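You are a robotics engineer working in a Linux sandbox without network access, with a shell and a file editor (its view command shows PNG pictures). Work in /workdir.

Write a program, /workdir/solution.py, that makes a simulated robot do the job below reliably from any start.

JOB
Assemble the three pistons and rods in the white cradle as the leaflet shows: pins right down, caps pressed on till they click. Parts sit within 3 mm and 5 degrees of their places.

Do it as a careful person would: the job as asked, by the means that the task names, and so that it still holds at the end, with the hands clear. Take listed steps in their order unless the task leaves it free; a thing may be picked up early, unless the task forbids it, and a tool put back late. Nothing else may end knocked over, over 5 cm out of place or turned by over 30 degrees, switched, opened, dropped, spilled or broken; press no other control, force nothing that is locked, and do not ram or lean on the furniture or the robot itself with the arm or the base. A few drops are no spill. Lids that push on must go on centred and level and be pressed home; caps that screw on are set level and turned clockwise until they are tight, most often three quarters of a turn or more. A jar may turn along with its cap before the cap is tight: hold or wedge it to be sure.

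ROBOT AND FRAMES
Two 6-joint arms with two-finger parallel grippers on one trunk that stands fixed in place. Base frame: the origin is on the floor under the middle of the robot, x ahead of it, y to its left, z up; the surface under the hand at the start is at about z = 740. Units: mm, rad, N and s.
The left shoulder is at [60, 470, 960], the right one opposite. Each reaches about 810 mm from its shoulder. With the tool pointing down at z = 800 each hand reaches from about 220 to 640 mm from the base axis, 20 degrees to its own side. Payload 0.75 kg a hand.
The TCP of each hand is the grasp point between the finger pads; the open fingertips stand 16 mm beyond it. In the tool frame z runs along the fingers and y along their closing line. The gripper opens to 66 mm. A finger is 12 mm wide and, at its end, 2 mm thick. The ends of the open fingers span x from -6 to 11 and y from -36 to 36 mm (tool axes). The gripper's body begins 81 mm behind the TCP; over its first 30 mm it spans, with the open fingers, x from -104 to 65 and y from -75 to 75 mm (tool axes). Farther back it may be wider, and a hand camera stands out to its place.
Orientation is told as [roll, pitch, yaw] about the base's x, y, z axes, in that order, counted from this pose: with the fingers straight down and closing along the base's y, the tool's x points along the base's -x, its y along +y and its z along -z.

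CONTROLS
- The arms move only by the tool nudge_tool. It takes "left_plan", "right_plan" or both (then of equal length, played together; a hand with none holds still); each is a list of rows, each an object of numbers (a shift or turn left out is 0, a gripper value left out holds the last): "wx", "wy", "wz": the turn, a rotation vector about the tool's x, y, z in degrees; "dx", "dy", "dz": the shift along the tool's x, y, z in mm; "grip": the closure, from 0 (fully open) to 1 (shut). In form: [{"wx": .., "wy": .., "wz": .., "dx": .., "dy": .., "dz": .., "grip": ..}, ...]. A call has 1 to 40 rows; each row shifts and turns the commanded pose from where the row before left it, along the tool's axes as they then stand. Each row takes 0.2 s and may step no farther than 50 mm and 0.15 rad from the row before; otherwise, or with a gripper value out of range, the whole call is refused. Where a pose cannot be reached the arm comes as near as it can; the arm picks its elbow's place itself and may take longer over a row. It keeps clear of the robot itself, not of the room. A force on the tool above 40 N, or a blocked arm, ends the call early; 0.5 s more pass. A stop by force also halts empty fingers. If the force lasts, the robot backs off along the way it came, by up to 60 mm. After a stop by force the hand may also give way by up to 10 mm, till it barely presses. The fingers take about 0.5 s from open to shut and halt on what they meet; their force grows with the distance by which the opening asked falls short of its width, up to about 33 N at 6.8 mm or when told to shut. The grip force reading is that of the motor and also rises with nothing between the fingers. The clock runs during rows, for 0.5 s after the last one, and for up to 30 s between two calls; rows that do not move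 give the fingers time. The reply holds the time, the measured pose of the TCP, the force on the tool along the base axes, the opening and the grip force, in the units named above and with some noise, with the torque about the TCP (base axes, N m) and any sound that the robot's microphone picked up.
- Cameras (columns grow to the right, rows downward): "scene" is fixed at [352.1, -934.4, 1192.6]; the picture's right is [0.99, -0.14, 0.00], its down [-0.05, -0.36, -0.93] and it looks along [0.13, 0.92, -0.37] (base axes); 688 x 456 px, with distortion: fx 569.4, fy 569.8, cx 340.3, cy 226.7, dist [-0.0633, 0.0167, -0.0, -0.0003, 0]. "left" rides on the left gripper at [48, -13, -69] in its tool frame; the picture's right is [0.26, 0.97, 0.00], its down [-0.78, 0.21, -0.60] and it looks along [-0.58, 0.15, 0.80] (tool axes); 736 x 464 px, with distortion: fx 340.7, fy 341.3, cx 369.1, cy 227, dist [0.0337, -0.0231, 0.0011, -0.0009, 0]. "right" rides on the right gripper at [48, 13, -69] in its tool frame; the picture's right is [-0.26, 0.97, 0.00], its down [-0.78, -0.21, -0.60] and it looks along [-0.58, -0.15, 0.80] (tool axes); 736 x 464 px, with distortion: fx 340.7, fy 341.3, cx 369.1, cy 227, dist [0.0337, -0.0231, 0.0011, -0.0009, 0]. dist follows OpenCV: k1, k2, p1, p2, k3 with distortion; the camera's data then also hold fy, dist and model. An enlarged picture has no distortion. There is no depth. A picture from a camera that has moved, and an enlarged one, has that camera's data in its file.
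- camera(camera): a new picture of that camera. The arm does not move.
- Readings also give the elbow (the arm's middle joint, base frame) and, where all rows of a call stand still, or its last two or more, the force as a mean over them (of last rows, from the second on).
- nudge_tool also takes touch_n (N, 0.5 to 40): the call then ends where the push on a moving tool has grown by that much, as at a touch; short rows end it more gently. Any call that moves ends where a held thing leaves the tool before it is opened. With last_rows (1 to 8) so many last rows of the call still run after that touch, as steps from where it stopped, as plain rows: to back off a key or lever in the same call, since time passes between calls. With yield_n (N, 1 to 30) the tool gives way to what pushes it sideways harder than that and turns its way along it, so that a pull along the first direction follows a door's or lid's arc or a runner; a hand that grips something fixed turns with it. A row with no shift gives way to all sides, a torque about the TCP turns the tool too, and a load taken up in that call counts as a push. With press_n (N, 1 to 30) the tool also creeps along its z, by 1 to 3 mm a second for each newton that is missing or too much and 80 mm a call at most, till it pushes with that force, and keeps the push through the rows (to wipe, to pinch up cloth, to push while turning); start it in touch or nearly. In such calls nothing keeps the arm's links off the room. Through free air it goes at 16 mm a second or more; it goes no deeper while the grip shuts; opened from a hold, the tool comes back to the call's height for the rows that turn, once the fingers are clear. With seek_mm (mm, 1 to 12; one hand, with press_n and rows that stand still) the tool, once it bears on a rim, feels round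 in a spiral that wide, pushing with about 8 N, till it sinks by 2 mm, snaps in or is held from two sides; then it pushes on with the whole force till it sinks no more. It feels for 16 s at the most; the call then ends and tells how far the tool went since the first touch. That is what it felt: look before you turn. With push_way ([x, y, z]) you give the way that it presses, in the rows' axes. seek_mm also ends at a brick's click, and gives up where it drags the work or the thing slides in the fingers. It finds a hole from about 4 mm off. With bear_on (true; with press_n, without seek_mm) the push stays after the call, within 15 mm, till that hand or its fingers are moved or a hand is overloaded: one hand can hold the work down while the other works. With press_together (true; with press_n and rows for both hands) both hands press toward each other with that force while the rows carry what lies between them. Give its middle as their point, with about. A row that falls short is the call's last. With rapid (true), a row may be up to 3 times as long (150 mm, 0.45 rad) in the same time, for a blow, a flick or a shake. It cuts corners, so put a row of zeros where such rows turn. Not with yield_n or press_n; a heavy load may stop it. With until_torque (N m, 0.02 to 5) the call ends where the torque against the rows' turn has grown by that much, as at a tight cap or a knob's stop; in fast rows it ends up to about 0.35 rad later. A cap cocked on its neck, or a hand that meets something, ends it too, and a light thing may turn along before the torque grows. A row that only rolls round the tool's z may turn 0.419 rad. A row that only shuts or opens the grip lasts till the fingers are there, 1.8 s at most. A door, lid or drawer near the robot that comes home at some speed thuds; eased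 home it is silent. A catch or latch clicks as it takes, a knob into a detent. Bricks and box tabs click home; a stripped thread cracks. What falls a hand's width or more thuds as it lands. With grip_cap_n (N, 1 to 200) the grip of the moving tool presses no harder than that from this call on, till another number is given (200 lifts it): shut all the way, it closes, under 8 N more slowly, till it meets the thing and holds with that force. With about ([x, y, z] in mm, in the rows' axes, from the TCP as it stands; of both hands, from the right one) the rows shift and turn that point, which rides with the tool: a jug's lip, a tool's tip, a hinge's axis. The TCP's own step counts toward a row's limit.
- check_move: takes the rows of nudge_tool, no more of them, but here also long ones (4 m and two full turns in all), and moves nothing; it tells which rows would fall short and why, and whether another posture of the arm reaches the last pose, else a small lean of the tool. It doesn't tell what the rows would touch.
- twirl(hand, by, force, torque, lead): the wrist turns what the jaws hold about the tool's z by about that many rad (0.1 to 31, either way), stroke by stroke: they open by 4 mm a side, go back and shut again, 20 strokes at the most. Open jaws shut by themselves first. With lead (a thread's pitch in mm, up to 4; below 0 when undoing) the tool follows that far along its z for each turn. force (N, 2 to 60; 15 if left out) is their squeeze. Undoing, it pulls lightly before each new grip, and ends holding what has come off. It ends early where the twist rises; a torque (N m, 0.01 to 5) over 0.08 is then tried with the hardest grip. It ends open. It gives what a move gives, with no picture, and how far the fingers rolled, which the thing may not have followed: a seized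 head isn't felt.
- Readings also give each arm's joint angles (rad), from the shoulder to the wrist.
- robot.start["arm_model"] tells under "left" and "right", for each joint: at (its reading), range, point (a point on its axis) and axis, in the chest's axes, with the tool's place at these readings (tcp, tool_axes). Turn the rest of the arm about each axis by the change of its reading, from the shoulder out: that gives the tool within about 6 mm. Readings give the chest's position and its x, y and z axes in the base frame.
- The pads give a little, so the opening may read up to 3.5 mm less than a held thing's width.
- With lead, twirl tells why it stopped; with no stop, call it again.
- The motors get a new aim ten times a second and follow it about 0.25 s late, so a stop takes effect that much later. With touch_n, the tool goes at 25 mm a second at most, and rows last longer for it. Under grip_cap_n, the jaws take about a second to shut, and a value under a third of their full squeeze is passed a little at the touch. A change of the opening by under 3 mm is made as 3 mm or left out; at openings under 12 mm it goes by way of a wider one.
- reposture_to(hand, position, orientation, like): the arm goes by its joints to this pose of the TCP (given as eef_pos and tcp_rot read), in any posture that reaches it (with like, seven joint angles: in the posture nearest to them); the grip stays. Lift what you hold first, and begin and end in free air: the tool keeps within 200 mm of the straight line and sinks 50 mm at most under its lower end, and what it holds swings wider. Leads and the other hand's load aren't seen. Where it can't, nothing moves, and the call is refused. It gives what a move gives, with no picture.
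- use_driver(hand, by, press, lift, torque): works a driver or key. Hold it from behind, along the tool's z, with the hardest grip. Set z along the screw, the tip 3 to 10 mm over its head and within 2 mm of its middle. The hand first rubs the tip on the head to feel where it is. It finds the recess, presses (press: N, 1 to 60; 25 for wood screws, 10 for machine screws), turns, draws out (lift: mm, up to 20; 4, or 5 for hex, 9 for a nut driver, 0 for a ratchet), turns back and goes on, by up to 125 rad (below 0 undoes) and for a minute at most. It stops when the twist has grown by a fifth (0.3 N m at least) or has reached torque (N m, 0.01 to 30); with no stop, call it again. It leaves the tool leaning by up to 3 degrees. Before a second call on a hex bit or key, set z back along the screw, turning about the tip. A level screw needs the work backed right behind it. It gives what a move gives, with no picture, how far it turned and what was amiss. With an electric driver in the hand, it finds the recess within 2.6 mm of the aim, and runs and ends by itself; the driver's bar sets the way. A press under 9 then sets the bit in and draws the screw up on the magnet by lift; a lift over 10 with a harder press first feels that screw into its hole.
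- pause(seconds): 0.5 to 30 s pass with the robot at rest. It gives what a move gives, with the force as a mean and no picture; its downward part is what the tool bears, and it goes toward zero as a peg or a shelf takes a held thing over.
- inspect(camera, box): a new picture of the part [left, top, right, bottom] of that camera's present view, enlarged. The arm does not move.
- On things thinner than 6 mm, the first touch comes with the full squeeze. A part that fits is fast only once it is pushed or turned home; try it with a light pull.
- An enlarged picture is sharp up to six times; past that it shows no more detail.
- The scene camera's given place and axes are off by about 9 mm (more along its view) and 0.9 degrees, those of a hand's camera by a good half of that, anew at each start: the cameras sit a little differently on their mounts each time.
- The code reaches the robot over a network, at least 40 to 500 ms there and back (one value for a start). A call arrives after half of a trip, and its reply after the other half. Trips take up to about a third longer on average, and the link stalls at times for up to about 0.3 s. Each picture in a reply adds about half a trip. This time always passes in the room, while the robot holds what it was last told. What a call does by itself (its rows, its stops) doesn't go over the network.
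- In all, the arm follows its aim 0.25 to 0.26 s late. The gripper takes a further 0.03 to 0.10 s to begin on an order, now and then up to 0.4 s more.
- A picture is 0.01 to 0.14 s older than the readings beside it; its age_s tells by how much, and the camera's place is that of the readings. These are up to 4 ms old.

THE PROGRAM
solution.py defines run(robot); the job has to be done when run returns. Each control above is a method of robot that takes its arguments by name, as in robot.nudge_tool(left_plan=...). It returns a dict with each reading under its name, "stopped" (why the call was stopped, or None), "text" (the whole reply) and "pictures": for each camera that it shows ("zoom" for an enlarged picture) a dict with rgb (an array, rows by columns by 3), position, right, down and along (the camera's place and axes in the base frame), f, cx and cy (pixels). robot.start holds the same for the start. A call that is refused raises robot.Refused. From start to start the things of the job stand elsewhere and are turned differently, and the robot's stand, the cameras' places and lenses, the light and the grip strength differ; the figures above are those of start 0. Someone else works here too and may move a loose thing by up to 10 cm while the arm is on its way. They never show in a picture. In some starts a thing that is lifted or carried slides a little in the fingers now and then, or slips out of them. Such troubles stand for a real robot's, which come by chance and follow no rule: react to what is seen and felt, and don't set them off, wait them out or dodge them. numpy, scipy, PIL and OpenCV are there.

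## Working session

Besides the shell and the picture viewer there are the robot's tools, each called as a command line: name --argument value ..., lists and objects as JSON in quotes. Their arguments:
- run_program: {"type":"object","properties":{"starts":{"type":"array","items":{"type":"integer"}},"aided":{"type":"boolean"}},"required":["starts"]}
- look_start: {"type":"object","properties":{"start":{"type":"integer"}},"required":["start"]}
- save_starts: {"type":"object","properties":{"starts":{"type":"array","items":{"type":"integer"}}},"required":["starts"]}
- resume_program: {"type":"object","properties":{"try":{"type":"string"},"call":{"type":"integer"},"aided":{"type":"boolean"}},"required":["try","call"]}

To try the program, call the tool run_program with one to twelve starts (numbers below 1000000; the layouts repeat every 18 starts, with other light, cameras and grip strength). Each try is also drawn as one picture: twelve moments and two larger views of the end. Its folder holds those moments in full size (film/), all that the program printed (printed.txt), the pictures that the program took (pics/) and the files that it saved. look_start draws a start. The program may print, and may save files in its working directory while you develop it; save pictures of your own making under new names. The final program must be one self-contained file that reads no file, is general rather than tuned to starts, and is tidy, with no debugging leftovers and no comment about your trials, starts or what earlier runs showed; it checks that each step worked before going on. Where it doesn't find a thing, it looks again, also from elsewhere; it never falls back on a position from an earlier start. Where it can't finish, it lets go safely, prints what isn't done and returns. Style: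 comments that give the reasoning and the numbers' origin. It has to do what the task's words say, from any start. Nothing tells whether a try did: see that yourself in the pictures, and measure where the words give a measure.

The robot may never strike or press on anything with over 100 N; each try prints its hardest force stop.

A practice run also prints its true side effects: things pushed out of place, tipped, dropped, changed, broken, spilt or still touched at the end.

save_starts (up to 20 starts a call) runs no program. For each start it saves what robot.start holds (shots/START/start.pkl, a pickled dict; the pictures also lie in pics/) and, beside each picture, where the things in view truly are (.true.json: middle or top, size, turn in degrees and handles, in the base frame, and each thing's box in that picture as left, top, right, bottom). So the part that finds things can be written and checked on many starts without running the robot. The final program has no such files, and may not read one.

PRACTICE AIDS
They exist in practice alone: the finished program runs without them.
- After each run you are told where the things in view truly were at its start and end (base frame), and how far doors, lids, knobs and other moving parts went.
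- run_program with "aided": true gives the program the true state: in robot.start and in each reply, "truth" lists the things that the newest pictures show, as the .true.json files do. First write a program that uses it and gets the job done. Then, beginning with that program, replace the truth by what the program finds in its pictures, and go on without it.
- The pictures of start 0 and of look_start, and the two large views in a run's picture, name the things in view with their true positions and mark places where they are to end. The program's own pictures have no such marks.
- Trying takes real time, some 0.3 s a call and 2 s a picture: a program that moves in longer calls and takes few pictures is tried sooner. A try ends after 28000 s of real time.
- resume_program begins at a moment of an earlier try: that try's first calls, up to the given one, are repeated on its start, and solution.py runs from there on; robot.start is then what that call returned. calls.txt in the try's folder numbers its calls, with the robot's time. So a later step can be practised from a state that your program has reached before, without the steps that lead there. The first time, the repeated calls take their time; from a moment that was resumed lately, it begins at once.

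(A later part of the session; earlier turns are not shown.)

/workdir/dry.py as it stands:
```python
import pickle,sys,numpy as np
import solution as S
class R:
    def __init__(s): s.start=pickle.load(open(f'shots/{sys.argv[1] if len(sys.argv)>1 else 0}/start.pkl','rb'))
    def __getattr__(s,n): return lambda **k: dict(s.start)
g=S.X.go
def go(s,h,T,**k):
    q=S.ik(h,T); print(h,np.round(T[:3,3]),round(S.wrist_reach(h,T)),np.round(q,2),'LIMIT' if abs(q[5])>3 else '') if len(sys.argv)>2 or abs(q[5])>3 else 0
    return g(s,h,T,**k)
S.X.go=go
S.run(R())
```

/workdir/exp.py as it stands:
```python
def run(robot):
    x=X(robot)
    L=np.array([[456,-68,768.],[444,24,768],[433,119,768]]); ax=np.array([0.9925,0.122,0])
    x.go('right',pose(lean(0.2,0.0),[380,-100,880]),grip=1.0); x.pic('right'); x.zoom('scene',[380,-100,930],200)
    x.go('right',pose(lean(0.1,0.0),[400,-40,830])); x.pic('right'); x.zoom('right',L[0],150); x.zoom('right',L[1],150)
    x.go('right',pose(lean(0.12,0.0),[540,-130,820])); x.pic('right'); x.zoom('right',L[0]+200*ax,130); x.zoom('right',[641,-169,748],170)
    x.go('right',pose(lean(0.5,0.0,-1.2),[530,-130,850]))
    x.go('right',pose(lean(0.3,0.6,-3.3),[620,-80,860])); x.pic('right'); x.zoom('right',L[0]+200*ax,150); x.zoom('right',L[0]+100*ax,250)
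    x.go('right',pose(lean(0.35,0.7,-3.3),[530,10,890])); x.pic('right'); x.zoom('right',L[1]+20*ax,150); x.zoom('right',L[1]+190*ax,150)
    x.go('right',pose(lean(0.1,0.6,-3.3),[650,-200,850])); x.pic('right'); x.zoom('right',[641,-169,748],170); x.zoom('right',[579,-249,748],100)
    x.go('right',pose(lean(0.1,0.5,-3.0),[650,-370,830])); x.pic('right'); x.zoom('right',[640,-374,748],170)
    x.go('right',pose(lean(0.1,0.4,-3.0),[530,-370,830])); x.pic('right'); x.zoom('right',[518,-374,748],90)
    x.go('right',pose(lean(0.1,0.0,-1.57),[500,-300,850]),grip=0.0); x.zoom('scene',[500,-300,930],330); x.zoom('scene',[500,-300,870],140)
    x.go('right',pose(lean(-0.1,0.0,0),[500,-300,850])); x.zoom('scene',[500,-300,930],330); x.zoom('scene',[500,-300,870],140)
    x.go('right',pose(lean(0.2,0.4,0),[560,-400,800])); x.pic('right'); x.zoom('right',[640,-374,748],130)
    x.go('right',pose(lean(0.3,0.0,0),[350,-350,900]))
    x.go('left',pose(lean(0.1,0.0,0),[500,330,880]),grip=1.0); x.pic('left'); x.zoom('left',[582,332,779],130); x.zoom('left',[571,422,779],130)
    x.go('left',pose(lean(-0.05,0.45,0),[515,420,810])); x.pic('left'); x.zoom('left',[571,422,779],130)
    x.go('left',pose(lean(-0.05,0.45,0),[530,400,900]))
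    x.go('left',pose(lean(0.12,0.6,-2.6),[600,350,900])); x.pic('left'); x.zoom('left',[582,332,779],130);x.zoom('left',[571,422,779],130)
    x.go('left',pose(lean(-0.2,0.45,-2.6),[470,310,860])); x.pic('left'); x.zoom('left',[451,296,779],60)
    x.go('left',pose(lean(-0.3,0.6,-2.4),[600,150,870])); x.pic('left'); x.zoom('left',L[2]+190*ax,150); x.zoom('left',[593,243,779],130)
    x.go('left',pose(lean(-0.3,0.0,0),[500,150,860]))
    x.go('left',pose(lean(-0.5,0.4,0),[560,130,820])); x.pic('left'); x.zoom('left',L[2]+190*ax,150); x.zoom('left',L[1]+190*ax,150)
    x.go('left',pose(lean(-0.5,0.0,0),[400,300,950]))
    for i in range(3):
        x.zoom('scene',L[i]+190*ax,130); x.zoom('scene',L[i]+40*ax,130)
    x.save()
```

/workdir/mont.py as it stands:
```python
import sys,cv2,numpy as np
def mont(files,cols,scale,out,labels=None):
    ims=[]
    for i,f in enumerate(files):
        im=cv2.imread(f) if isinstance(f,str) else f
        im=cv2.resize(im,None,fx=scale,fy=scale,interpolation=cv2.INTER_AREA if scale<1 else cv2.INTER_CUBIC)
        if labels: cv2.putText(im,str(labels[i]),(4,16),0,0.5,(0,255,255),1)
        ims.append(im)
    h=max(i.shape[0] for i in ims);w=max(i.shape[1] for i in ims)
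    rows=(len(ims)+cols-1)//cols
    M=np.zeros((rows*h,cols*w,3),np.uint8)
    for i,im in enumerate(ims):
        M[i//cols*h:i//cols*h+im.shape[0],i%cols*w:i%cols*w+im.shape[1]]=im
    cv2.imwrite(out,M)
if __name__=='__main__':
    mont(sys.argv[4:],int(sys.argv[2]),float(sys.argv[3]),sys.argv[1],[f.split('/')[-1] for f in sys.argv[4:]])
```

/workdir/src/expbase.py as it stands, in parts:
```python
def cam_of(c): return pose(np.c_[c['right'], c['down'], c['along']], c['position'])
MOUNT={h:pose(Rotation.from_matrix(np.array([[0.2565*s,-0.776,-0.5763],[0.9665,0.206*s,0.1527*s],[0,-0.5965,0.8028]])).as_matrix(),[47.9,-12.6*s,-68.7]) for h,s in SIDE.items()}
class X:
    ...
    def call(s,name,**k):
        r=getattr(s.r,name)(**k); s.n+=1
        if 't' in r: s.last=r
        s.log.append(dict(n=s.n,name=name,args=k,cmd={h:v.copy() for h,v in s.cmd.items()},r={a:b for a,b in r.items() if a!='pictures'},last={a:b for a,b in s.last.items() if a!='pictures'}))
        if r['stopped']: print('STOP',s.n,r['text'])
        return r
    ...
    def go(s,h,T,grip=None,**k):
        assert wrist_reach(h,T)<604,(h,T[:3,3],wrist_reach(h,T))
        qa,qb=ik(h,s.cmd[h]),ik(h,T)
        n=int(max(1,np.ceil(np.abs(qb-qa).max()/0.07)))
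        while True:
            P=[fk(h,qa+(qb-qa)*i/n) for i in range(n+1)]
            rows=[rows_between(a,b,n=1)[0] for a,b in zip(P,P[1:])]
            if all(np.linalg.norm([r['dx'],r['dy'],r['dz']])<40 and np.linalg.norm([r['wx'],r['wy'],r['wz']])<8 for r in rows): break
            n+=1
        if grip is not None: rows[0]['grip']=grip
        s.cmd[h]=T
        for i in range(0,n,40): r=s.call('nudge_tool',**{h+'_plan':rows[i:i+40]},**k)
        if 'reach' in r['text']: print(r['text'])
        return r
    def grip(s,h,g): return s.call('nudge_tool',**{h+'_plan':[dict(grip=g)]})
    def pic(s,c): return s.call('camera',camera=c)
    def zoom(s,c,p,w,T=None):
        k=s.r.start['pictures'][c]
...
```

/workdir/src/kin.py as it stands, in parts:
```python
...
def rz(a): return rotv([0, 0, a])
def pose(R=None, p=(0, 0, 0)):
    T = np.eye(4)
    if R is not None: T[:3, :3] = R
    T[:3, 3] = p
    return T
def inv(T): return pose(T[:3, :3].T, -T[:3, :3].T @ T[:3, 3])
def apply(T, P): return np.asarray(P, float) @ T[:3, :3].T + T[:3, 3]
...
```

View /workdir/viz/m1.png

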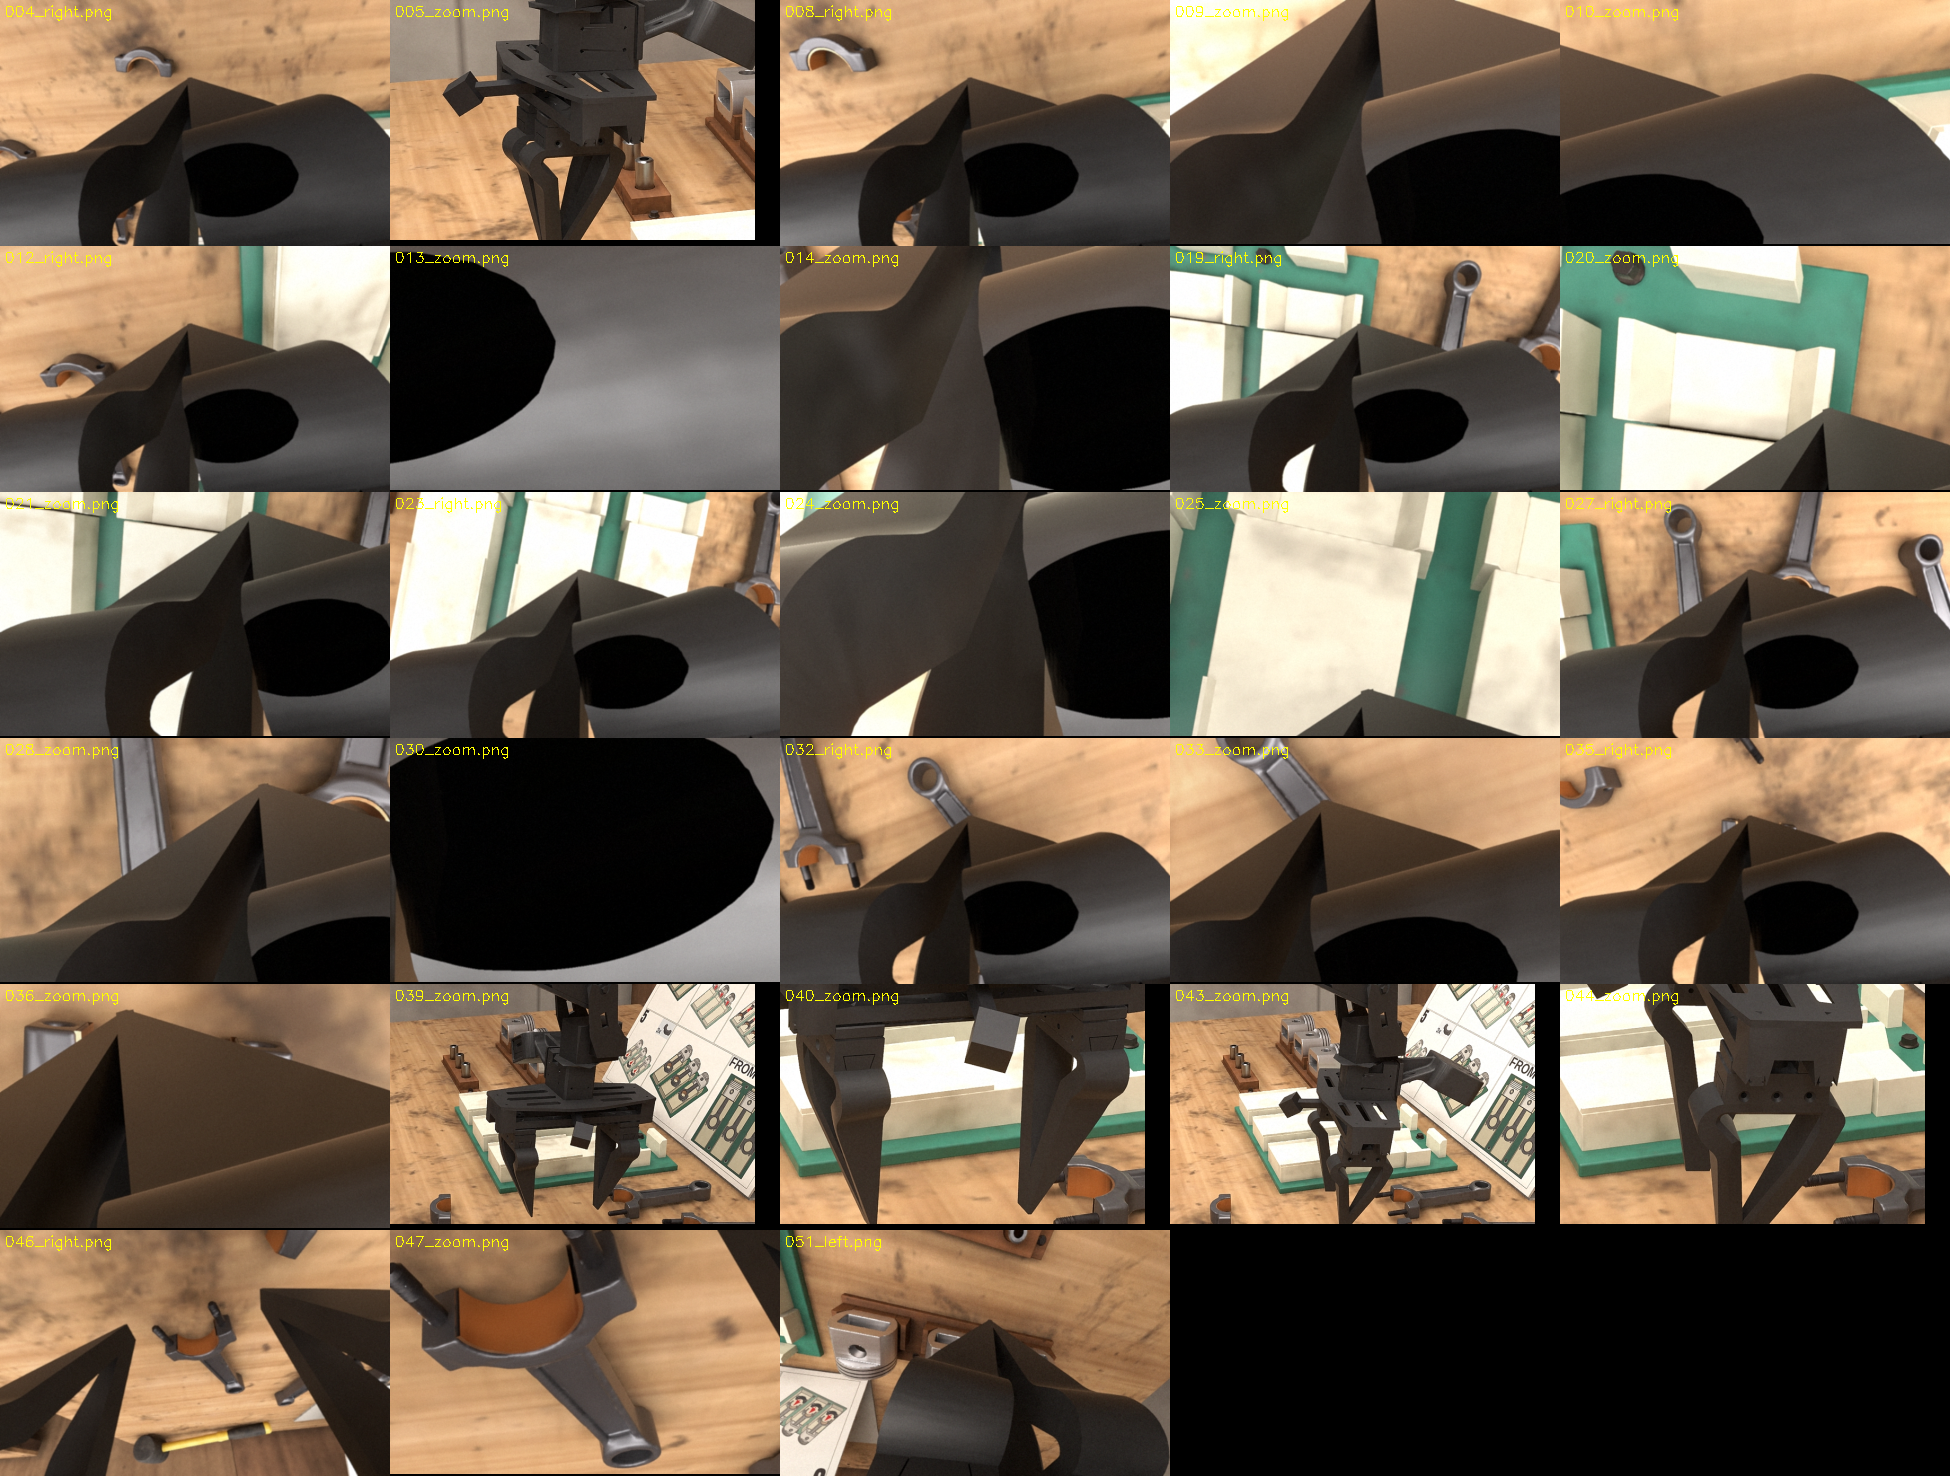

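View /workdir/viz/m2.png

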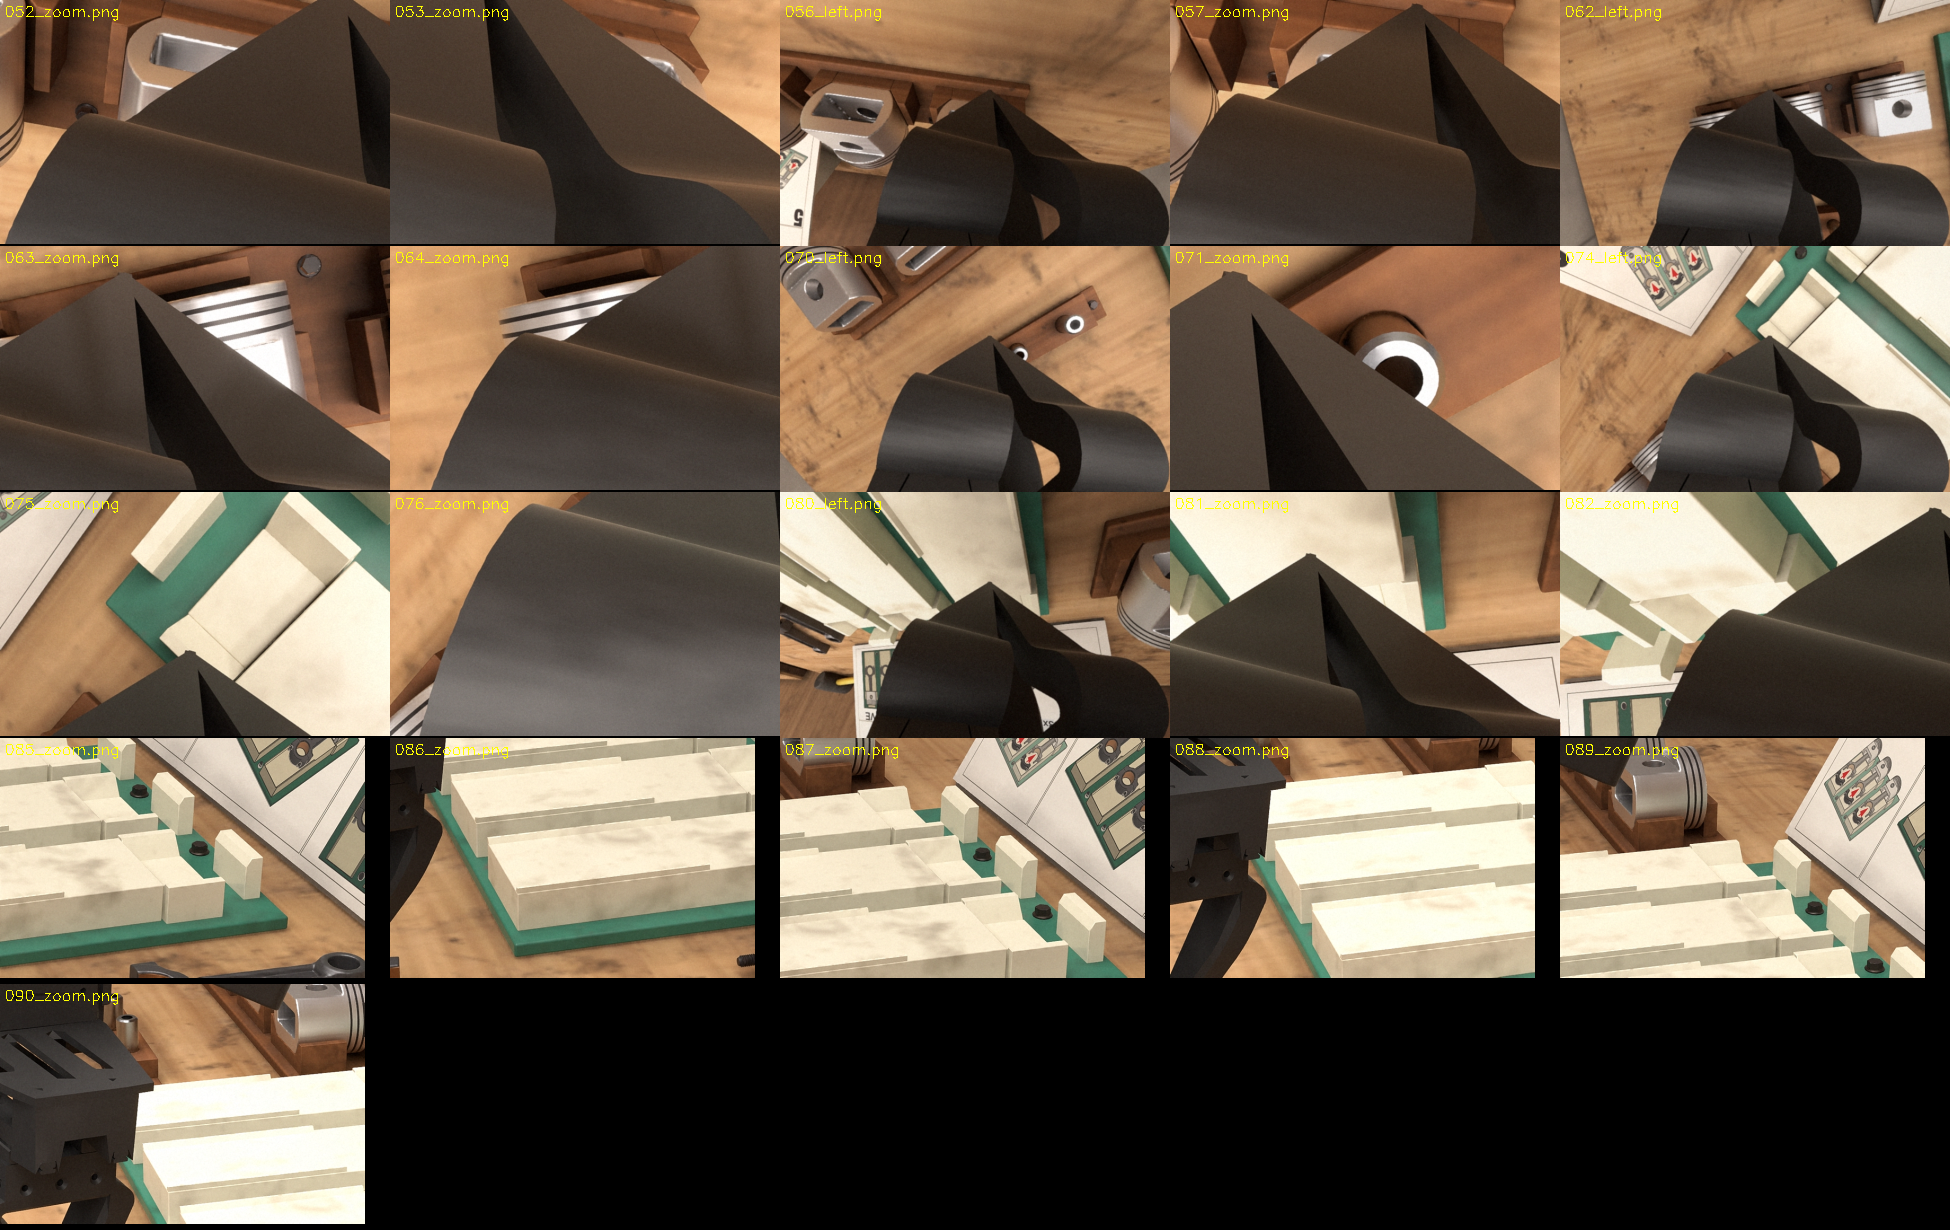

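```bash
cd /workdir; sed -i 's/grip=1.0/grip=0.0/g; s/\[350,-350,900\]/[330,-560,1000]/; s/\[400,300,950\]/[350,450,1000]/' exp.py; python3 - <<'E'
s=open('/workdir/src/expbase.py').read()
s=s.replace("for i in range(0,n,40): r=","for i in range(0,n,40): r=").replace("def pic(s,c): return s.call('camera',camera=c)","def pic(s,c):\n        s.call('pause',seconds=0.5); return s.call('camera',camera=c)")
open('/workdir/src/expbase.py','w').write(s)
E
cat src/kin.py src/expbase.py exp.py > solution.py; python3 dry.py 0
```

```text
left [470. 310. 860.] 364 [ 0.41  0.24  2.05 -0.23  0.42  3.  ] LIMIT
```

run_program --starts '[0]'

```text
start 0: the program ran to its end; ended at 121 s after 91 calls; force stops 0; side effects: none; picture: runs/007_start0/film.png
truly, at the start (base frame, mm): piston middle [571.0, 422.0, 779.0], turned -83.0 degrees; connecting rod middle [641.0, -169.0, 748.0], turned -83.0 degrees; gudgeon pin middle [445.0, 344.0, 763.0], turned -83.0 degrees; piston middle [582.0, 332.0, 779.0], turned -83.0 degrees; connecting rod middle [696.0, -252.0, 748.0], turned -97.0 degrees; gudgeon pin middle [451.0, 296.0, 763.0], turned -83.0 degrees; piston middle [593.0, 243.0, 779.0], turned -83.0 degrees; connecting rod middle [640.0, -374.0, 748.0], turned -62.0 degrees; gudgeon pin middle [457.0, 249.0, 763.0], turned -83.0 degrees; big-end cap middle [388.0, -166.0, 748.0], turned -94.0 degrees; big-end cap middle [579.0, -249.0, 748.0], turned -90.0 degrees; big-end cap middle [518.0, -374.0, 748.0], turned -107.0 degrees
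truly, at the end (base frame, mm): piston middle [571.0, 422.0, 779.0], turned -83.0 degrees; connecting rod middle [641.0, -169.0, 748.0], turned -83.0 degrees; piston middle [582.0, 332.0, 779.0], turned -83.0 degrees; connecting rod middle [696.0, -252.0, 748.0], turned -97.0 degrees; piston middle [593.0, 243.0, 779.0], turned -83.0 degrees; connecting rod middle [640.0, -374.0, 748.0], turned -62.0 degrees; gudgeon pin middle [457.0, 249.0, 763.0], turned -83.0 degrees; big-end cap middle [388.0, -166.0, 748.0], turned -94.0 degrees; big-end cap middle [579.0, -249.0, 748.0], turned -90.0 degrees; big-end cap middle [518.0, -374.0, 748.0], turned -107.0 degrees
```

```bash
cd /workdir; python3 -c "
from mont import *
import glob
fs=sorted(glob.glob('runs/007_start0/pics/*.png'))[3:]
print(len(fs))
mont(fs[:42],6,0.44,'viz/m1.png',[f.split('/')[-1] for f in fs])"
```

```text
49
```

View /workdir/viz/m1.png

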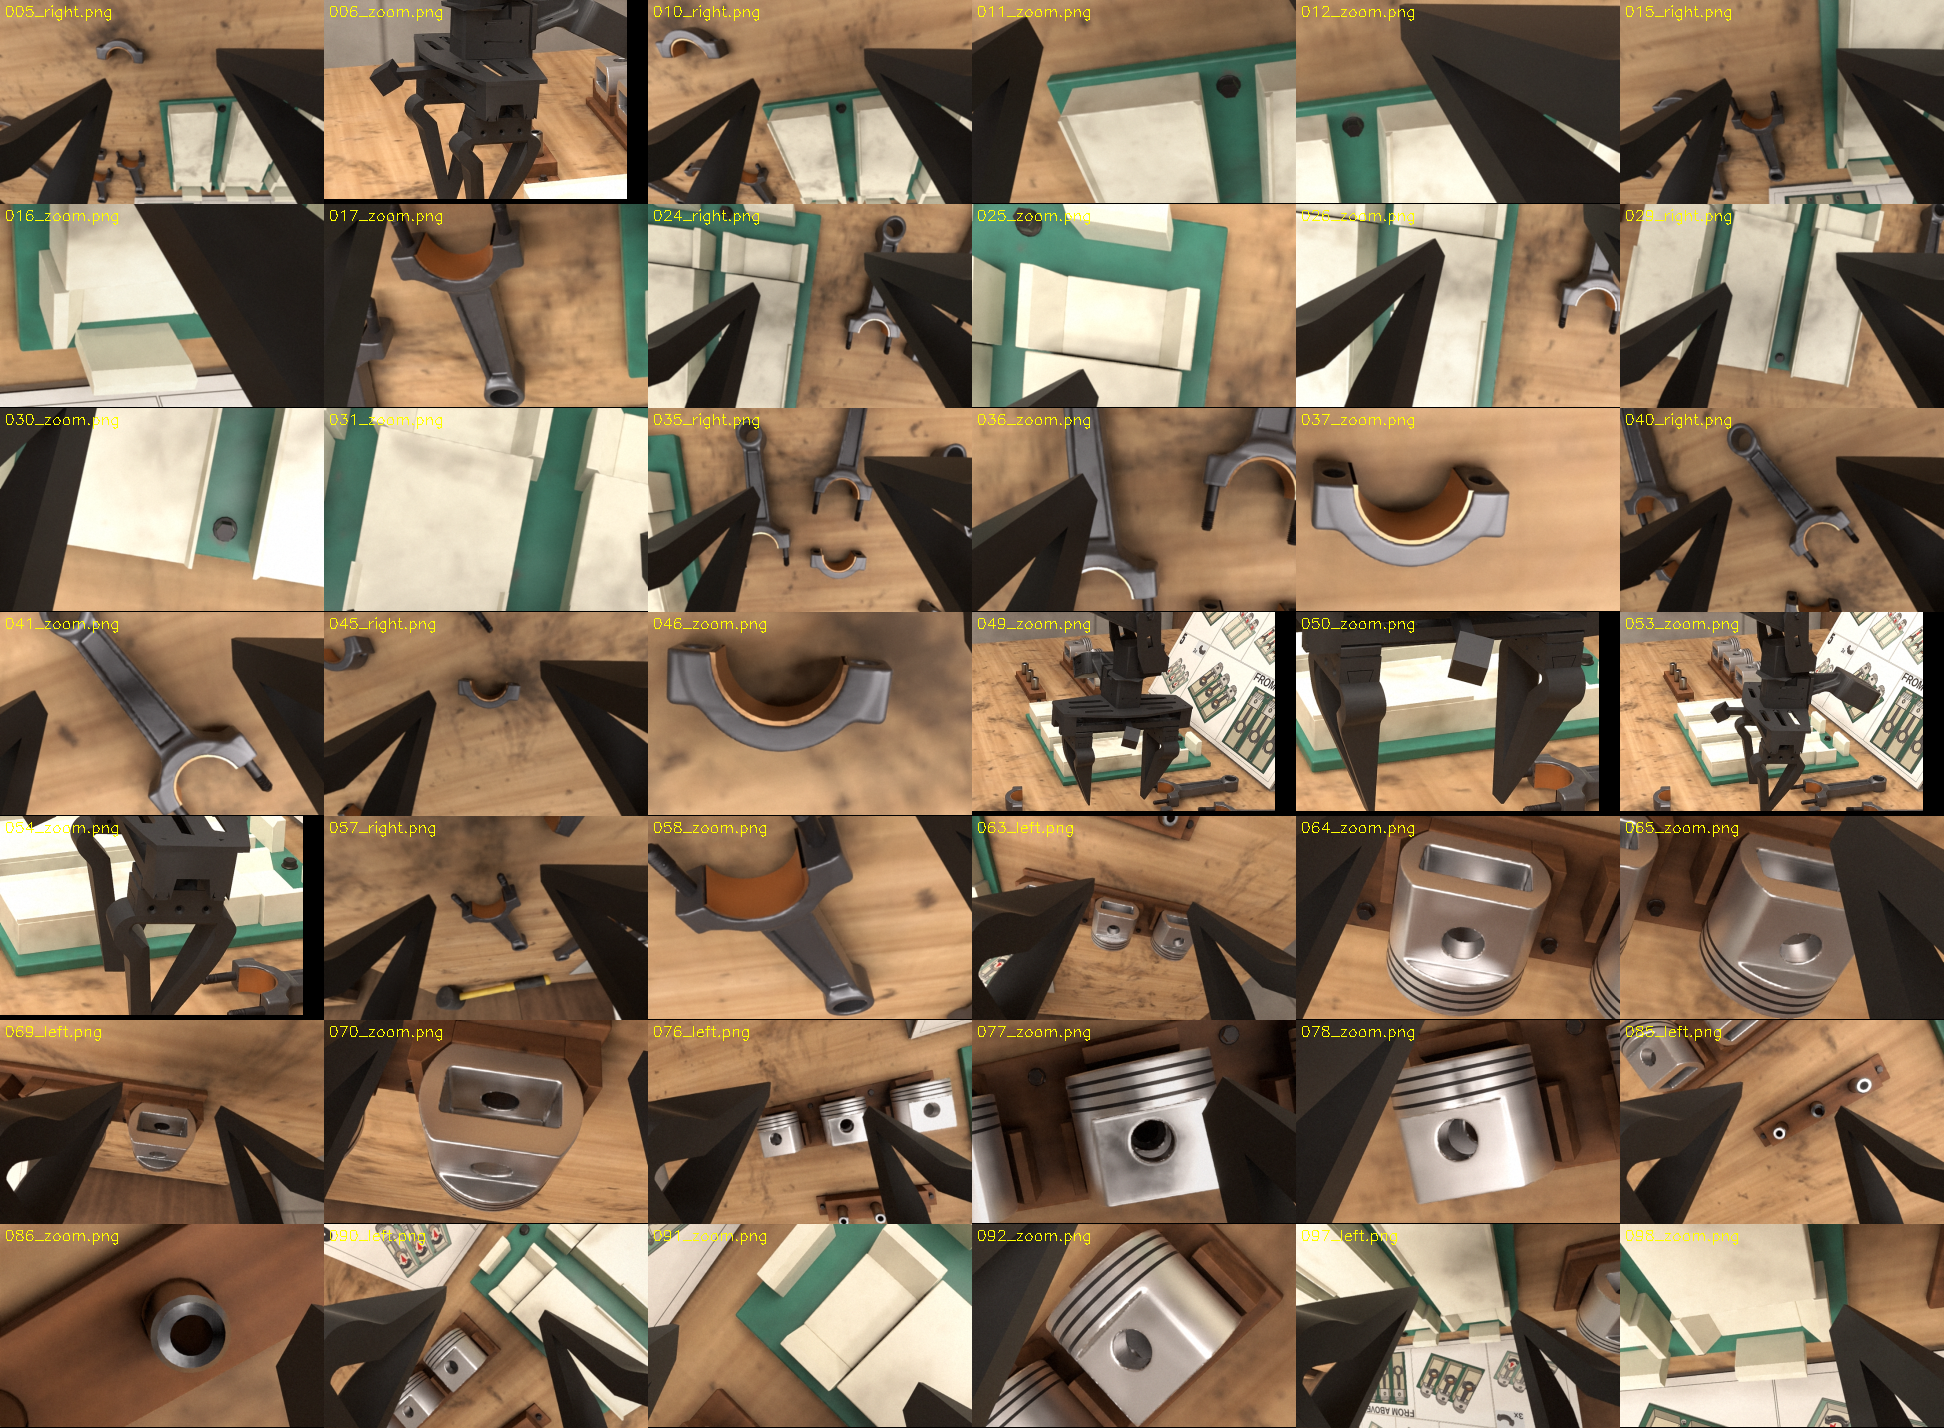

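```bash
cd /workdir
python3 mont.py viz/m1.png 3 0.88 runs/007_start0/pics/{041,037,025,064,070,077}_zoom.png
```

```text
(no output)
```

View /workdir/viz/m1.png

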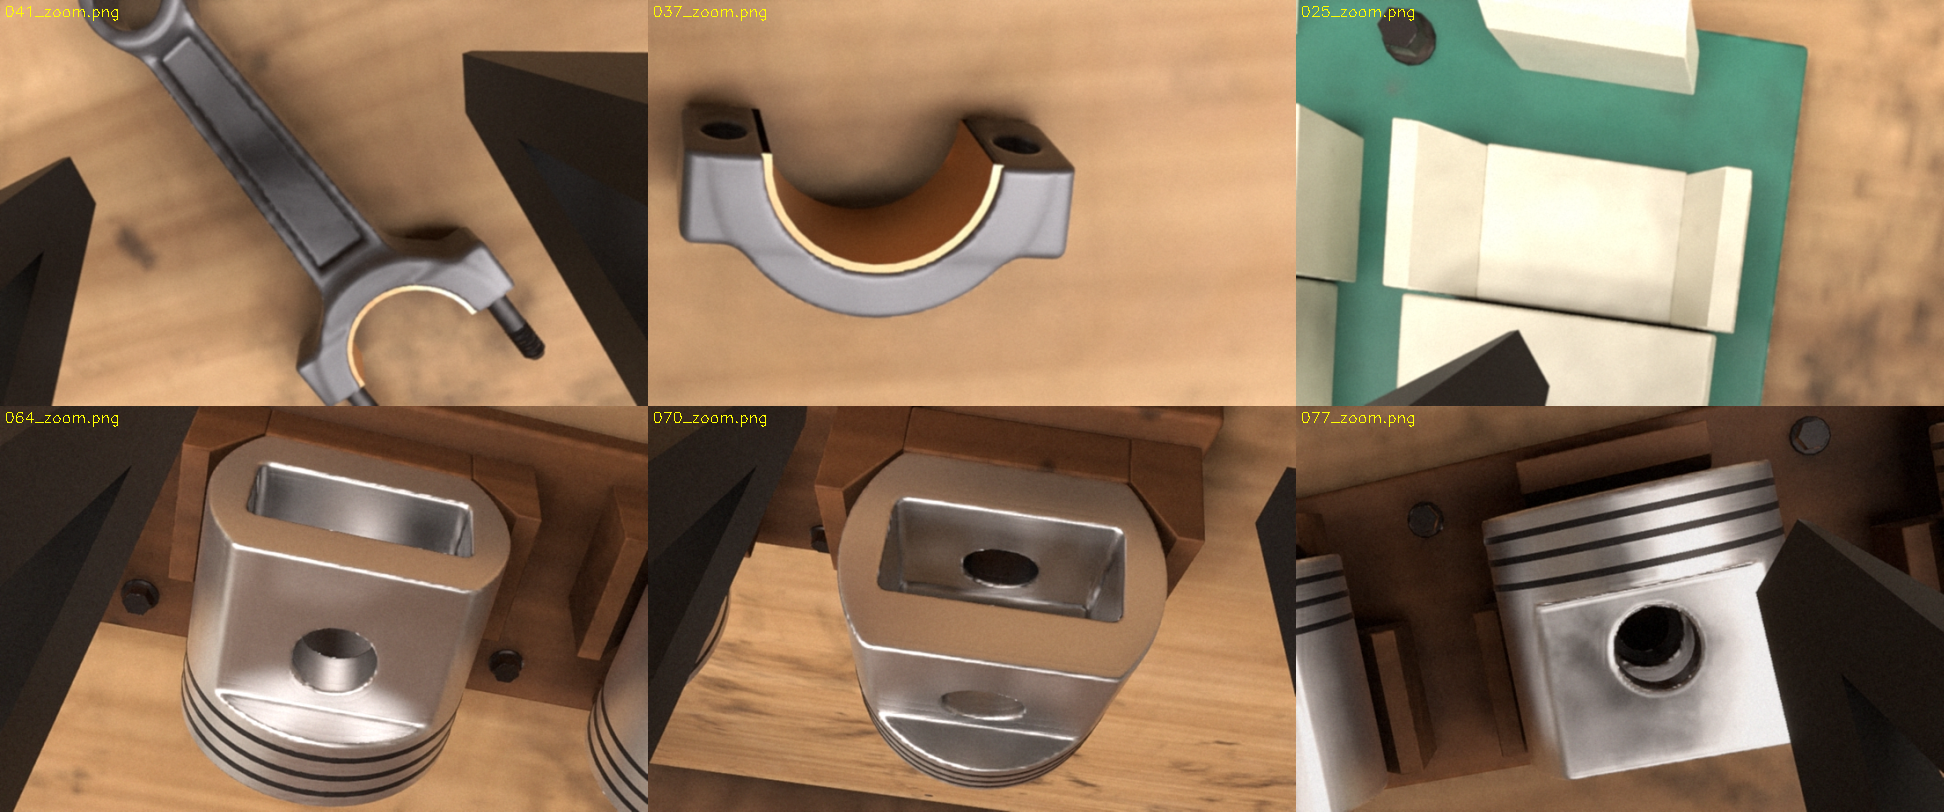

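```bash
cd /workdir; cat > src/mesh.py <<'E'
WOOD, WHITE, GREEN, IRON, COPPER, SHINY, BLACK, BROWN, FINGER = range(9)
PALETTE = np.array([[190, 140, 95], [230, 222, 195], [55, 120, 95], [80, 76, 78], [150, 75, 25], [170, 165, 165],
                    [25, 22, 20], [105, 62, 38], [35, 30, 25]], float)


def ears(P):
    """Triangles of a plane polygon, by cutting off ears."""
    P = P - P.mean(0)
    n = np.cross(P, np.roll(P, -1, 0)).sum(0)
    left, out = list(range(len(P))), []
    turn = lambda a, b, c: np.cross(b - a, c - a) @ n
    while len(left) > 3:
        for k in range(len(left)):
            t = [left[k - 1], left[k], left[(k + 1) % len(left)]]
            a, b, c = P[t]
            Q = P[[i for i in left if i not in t]]
            if turn(a, b, c) > 1e-9 and not ((turn(a, b, Q) > 0) & (turn(b, c, Q) > 0) & (turn(c, a, Q) > 0)).any():
                break
        out.append(t)
        del left[k]
    return out + [left]


def loft(rings, stuff, ring=False):
    rings = np.array(rings, float)
    m, n = rings.shape[:2]
    V, F = rings.reshape(-1, 3), []
    for j in range(m if ring else m - 1):
        k = (j + 1) % m
        for i in range(n):
            a, b, c, d = j * n + i, j * n + (i + 1) % n, k * n + (i + 1) % n, k * n + i
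            F += [[a, b, c], [a, c, d]]
    if not ring:
        F += [t[::-1] for t in ears(rings[0])] + [[i + (m - 1) * n for i in t] for t in ears(rings[-1])]
    F = np.array(F)
    return V, (F if np.linalg.det(V[F]).sum() > 0 else F[:, ::-1]), stuff


def at(outline, axis, value):
    return np.insert(np.array(outline, float), axis, value, axis=1)


def prism(outline, axis, lo, hi, stuff):
    return loft([at(outline, axis, lo), at(outline, axis, hi)], stuff)


def box(x0, x1, y0, y1, z0, z1, stuff):
    return prism([(x0, y0), (x1, y0), (x1, y1), (x0, y1)], 2, z0, z1, stuff)


def arc(r, a0=0.0, a1=360.0, n=32, centre=(0, 0)):
    a = np.radians(np.linspace(a0, a1, n, endpoint=abs(a1 - a0) < 360))
    return r * np.c_[np.cos(a), np.sin(a)] + centre


def lathe(profile, axis, stuff, centre=(0, 0), n=32, ring=False):
    return loft([at(arc(r, n=n, centre=centre), axis, h) for r, h in profile], stuff, ring)


def moved(solids, shift=(0, 0, 0), flip=(1, 1, 1)):
    return [(V * flip + shift, F if np.prod(flip) > 0 else F[:, ::-1], s) for V, F, s in solids]


class Model:
    def __init__(self, solids, marks=()):
        self.tris = np.concatenate([V[F] for V, F, _ in solids])
        self.stuff = np.concatenate([[s] * len(F) for _, F, s in solids])
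        N = np.cross(self.tris[:, 1] - self.tris[:, 0], self.tris[:, 2] - self.tris[:, 0])
        self.normal = N / (np.linalg.norm(N, axis=1, keepdims=True) + 1e-12)
        edges, first = [], 0
        for V, F, _ in solids:
            owner = {(f[k - 1], f[k]): first + i for i, f in enumerate(F) for k in range(3)}
            edges += [(V[a], V[b], self.normal[i], self.normal[owner[b, a]]) for (a, b), i in owner.items() if a < b]
            first += len(F)
        self.raw = np.array(edges + [(a, b, n, n) for line, n in marks for a, b in zip(line, line[1:])], float)
        bend = (self.raw[:, 2] * self.raw[:, 3]).sum(1)
        mark = np.arange(len(self.raw)) >= len(edges)
        keep = np.flatnonzero((bend < 0.9995) | mark)
        count = np.ceil(np.linalg.norm(self.raw[keep, 1] - self.raw[keep, 0], axis=1) / 5 + 1e-9).astype(int)
        self.eid = np.repeat(keep, count)
        self.f0 = np.concatenate([np.arange(c) / c for c in count]); self.df = 1.0 / np.repeat(count, count)
        E = self.raw[self.eid]
        self.a = E[:, 0] + (E[:, 1] - E[:, 0]) * self.f0[:, None]
        self.d = (E[:, 1] - E[:, 0]) * self.df[:, None]
        self.n1, self.n2 = E[:, 2], E[:, 3]
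        self.mark, self.sharp = mark[self.eid], bend[self.eid] < 0.85


class View:
    def __init__(self, pic):
        self.rgb = np.asarray(pic['rgb'], np.float32)
        self.f, self.c = float(pic['f']), np.array([pic['cx'], pic['cy']], float)
        if 'dist' in pic:
            K = np.array([[self.f, 0, self.c[0]], [0, pic['fy'], self.c[1]], [0, 0, 1]])
            self.rgb = cv2.undistort(self.rgb, K, np.array(pic['dist']), None, np.array([[self.f, 0, self.c[0]], [0, self.f, self.c[1]], [0, 0, 1]]))
        self.size = np.array(self.rgb.shape[1::-1])
        self.read = pose(Rotation.from_matrix(np.c_[pic['right'], pic['down'], pic['along']]).as_matrix(), pic['position'])
        self.smooth = cv2.GaussianBlur(self.rgb, (0, 0), 0.8)

    def project(self, P):
        return self.f * P[..., :2] / np.maximum(P[..., 2:], 1.0) + self.c

    def rays(self, uv):
        return np.c_[(uv - self.c) / self.f, np.ones(len(uv))]

    def inside(self, uv, margin=3):
        return ((uv > margin) & (uv < self.size - 1 - margin)).all(-1)

    def sample(self, uv):
        uv = uv.astype(np.float32)
        return cv2.remap(self.smooth, uv[..., 0], uv[..., 1], cv2.INTER_LINEAR, borderMode=cv2.BORDER_REPLICATE)


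def cast(scene, rays):
    """scene: (model, pose in camera). Gives depth, stuff, normal, owner of what each ray meets first."""
    n = len(rays)
    depth, stuff, normal, owner = np.full(n, np.inf), np.full(n, WOOD), np.zeros((n, 3)), np.full(n, -1)
    r32 = rays.astype(np.float32)
    lo, hi = rays[:, :2].min(0), rays[:, :2].max(0)
    for k, (model, T) in enumerate(scene):
        P = apply(T, model.tris)
        N = model.normal @ T[:3, :3].T
        off = (N * P[:, 0]).sum(1)
        xy = P[..., :2] / np.maximum(P[..., 2:], 1e-3)
        near = (P[..., 2].min(1) < 1) | ((xy.max(1) > lo) & (xy.min(1) < hi)).all(1)
        use = np.flatnonzero((off < 0) & (P[..., 2].max(1) > 1) & near)
        if not len(use):
            continue
        P = P[use]
        hit = np.ones((n, len(use)), bool)
        for i in range(3):
            hit &= r32 @ np.cross(P[:, i - 1], P[:, i]).T.astype(np.float32) <= 0
        r, t = np.nonzero(hit)
        t = use[t]
        z = off[t] / np.minimum((rays[r] * N[t]).sum(1), -1e-9)
        order = np.argsort(-z)
        order = order[z[order] < depth[r[order]]]
        r, t = r[order], t[order]
        depth[r], stuff[r], normal[r], owner[r] = z[order], model.stuff[t], N[t], k
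    return depth, stuff, normal, owner


def outline(view, scene, k, most=400, step=3.0):
    """Points on those edges of scene[k] that show in the view."""
    model, T = scene[k]
    A, D = apply(T, model.a), model.d @ T[:3, :3].T
    eye = inv(T)[:3, 3] - model.a
    f1, f2 = (eye * model.n1).sum(1) > 0, (eye * model.n2).sum(1) > 0
    ua, ub = view.project(A), view.project(A + D)
    ok = ((f1 != f2) | ((model.sharp | model.mark) & f1)) & (A[:, 2] > 10) & (view.inside(ua) | view.inside(ub))
    run = np.cumsum(np.linalg.norm(ub - ua, axis=1) * ok)
    step = max(step, run[-1] / (2 * most))
    s = np.arange(step / 2, run[-1], step)
    if not len(s):
        return None
    i = np.searchsorted(run, s)
    frac = 1 - (run[i] - s) / np.linalg.norm(ub - ua, axis=1)[i]
    P = A[i] + D[i] * frac[:, None]
    uv, n = view.project(P), (ub - ua)[i][:, ::-1] * (1, -1)
    n /= np.linalg.norm(n, axis=1, keepdims=True)
    gap = 1.0
    z, stuff, normal, owner = (v.reshape(3, len(P), *v.shape[1:]) for v in cast(scene, view.rays(np.r_[uv, uv - gap * n, uv + gap * n])))
    seen = view.inside(uv) & (z[0] > P[:, 2] - 0.4) & (owner[1:] == k).any(0)
    same = (stuff[1] == stuff[2]) & ((normal[1] * normal[2]).sum(1) > 0.85) & (np.abs(np.minimum(z[1], 1e6) - np.minimum(z[2], 1e6)) < 2 + 8 * P[:, 2] / view.f)
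    keep = seen & (~same | model.mark[i])
    return dict(seg=i[keep], frac=frac[keep], P=(model.a[i] + model.d[i] * frac[:, None])[keep], uv=uv[keep], n=n[keep],
                stuff=stuff[1:, keep].T, owner=owner[1:, keep].T, mark=model.mark[i][keep])
E
cat > src/pmodels.py <<'E'
CR=dict(pitch=92,px0=-172,px1=70,py=138,pz=6,lx0=-165,ly=30.5,lz=28,lipx=-50,lipy=28.2,lipy2=29.7,lipz=2.5,sx0=1,sx1=35,sz=18,sy0=19.5,sy1=28,sy2=33.5,sz2=30,tx0=53,tx1=62,ty=18,tz=33,tcx=4,tcz=6,bx0=-160,bx1=58,br=5,bz=4)
def cradle_model(p):
    g=type('P',(),p)
    lip=[prism([(g.lipy,g.lz-1),(g.ly,g.lz-1),(g.ly,g.lz+g.lipz),(g.lipy2,g.lz+g.lipz),(g.lipy,g.lz+0.5)],0,g.lx0,g.lipx,WHITE)]
    half=[(g.sy2,g.pz-1),(g.sy2,g.sz2),(g.sy1,g.sz2),(g.sy0,g.sz)]
    lane=[box(g.lx0,0,-g.ly,g.ly,g.pz-1,g.lz,WHITE)]+lip+moved(lip,flip=(1,-1,1))
    lane+=[prism(half+[(-y,z) for y,z in half[::-1]],0,g.sx0,g.sx1,WHITE),
           prism([(g.tx0,g.pz-1),(g.tx1,g.pz-1),(g.tx1,g.tz),(g.tx0+g.tcx,g.tz),(g.tx0,g.tz-g.tcz)],1,-g.ty,g.ty,WHITE)]
    lane=[(np.c_[V[:,:2],np.maximum(V[:,2],g.pz)],F,s) for V,F,s in lane]
    S=[box(g.px0,g.px1,-g.py,g.py,0,g.pz,GREEN)]
    for k in (-1,0,1): S+=moved(lane,(0,k*g.pitch,0))
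    for x in (g.bx0,g.bx1):
        for y in (-.5,.5): S.append(lathe([(g.br,g.pz),(g.br-1,g.pz+g.bz)],2,BLACK,(x,y*g.pitch),12))
    return Model(S)
FG=dict(tipz=16,x0=-6,x1=6,t=2)
def finger_model(p=FG):
    g=type('P',(),p)
    return Model([loft([at([(g.x0,0),(g.x1,0),(g.x1,g.t),(g.x0,g.t)],2,g.tipz),at([(-27,0),(27,0),(27,15),(-27,15)],2,-36),at([(-32,0),(32,0),(32,20),(-32,20)],2,-50),at([(-22,0),(22,0),(22,22),(-22,22)],2,-80)],FINGER)])
E
cat > lab.py <<'E'
import json,glob,os
for f in ('kin','mesh','pmodels','expbase'): exec(open(f'/workdir/src/{f}.py').read())
from mont import mont
np.set_printoptions(precision=2,suppress=True,linewidth=170)
def loadview(f):
    c=json.load(open(f.replace('.png','.json'))); c['rgb']=cv2.imread(f)[...,::-1]
    v=View(c); v.name=f; return v
def draw(view,sets,scale=1):
    im=np.ascontiguousarray(np.clip(view.rgb,0,255).astype(np.uint8)[...,::-1])
    if scale!=1: im=cv2.resize(im,None,fx=scale,fy=scale,interpolation=cv2.INTER_CUBIC)
    for uv,col in zip(sets,[(0,0,255),(255,0,0),(255,0,255),(0,255,255),(255,255,0)]*9):
        for u in uv: cv2.circle(im,tuple(((u+.5)*scale*16-8).astype(int)),12,col,-1,cv2.LINE_AA,4)
    return im
def survey(run):
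    log={e['n']:e for e in pickle.load(open(run+'/log.pkl','rb'))}
    out=[]
    for f in sorted(glob.glob(run+'/pics/*.png')):
        n=int(os.path.basename(f)[:3])
        if n==0: continue
        v=loadview(f); v.n=n; out.append(v)
    es=[e for e in log.values() if e['name'] in('camera','inspect')]
    assert len(es)==len(out)
    for v,e in zip(out,es): v.cam=e['args']['camera']; v.e=e
    return out
E
cat > t2.py <<'E'
from lab import *
import time
vs=survey('runs/007_start0')
print([(v.n,v.cam[0]) for v in vs])
M=cradle_model(CR); print(len(M.tris),len(M.a))
W=pose(rz(np.radians(7)),[610,44,740])
ims=[]
for v in vs:
    if v.n in (10,24,29,90,97) or v.n>=vs[-6].n and len(ims)<6:
        t=time.time();o=outline(v,[(M,inv(v.read)@W)],0,800);print(time.time()-t)
        ims.append(draw(v,[o['uv']]))
mont(ims,3,0.85,'viz/m1.png')
E
python3 t2.py
```

```text
[(5, 'r'), (6, 's'), (10, 'r'), (11, 'r'), (12, 'r'), (15, 'r'), (16, 'r'), (17, 'r'), (24, 'r'), (25, 'r'), (26, 'r'), (29, 'r'), (30, 'r'), (31, 'r'), (35, 'r'), (36, 'r'), (37, 'r'), (40, 'r'), (41, 'r'), (45, 'r'), (46, 'r'), (49, 's'), (50, 's'), (53, 's'), (54, 's'), (57, 'r'), (58, 'r'), (63, 'l'), (64, 'l'), (65, 'l'), (69, 'l'), (70, 'l'), (76, 'l'), (77, 'l'), (78, 'l'), (85, 'l'), (86, 'l'), (90, 'l'), (91, 'l'), (92, 'l'), (97, 'l'), (98, 'l'), (99, 'l'), (102, 's'), (103, 's'), (104, 's'), (105, 's'), (106, 's'), (107, 's')]
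452 2618
0.024638652801513672
0.00911402702331543
0.00792241096496582
0.008661508560180664
0.010808944702148438
0.008819341659545898
```

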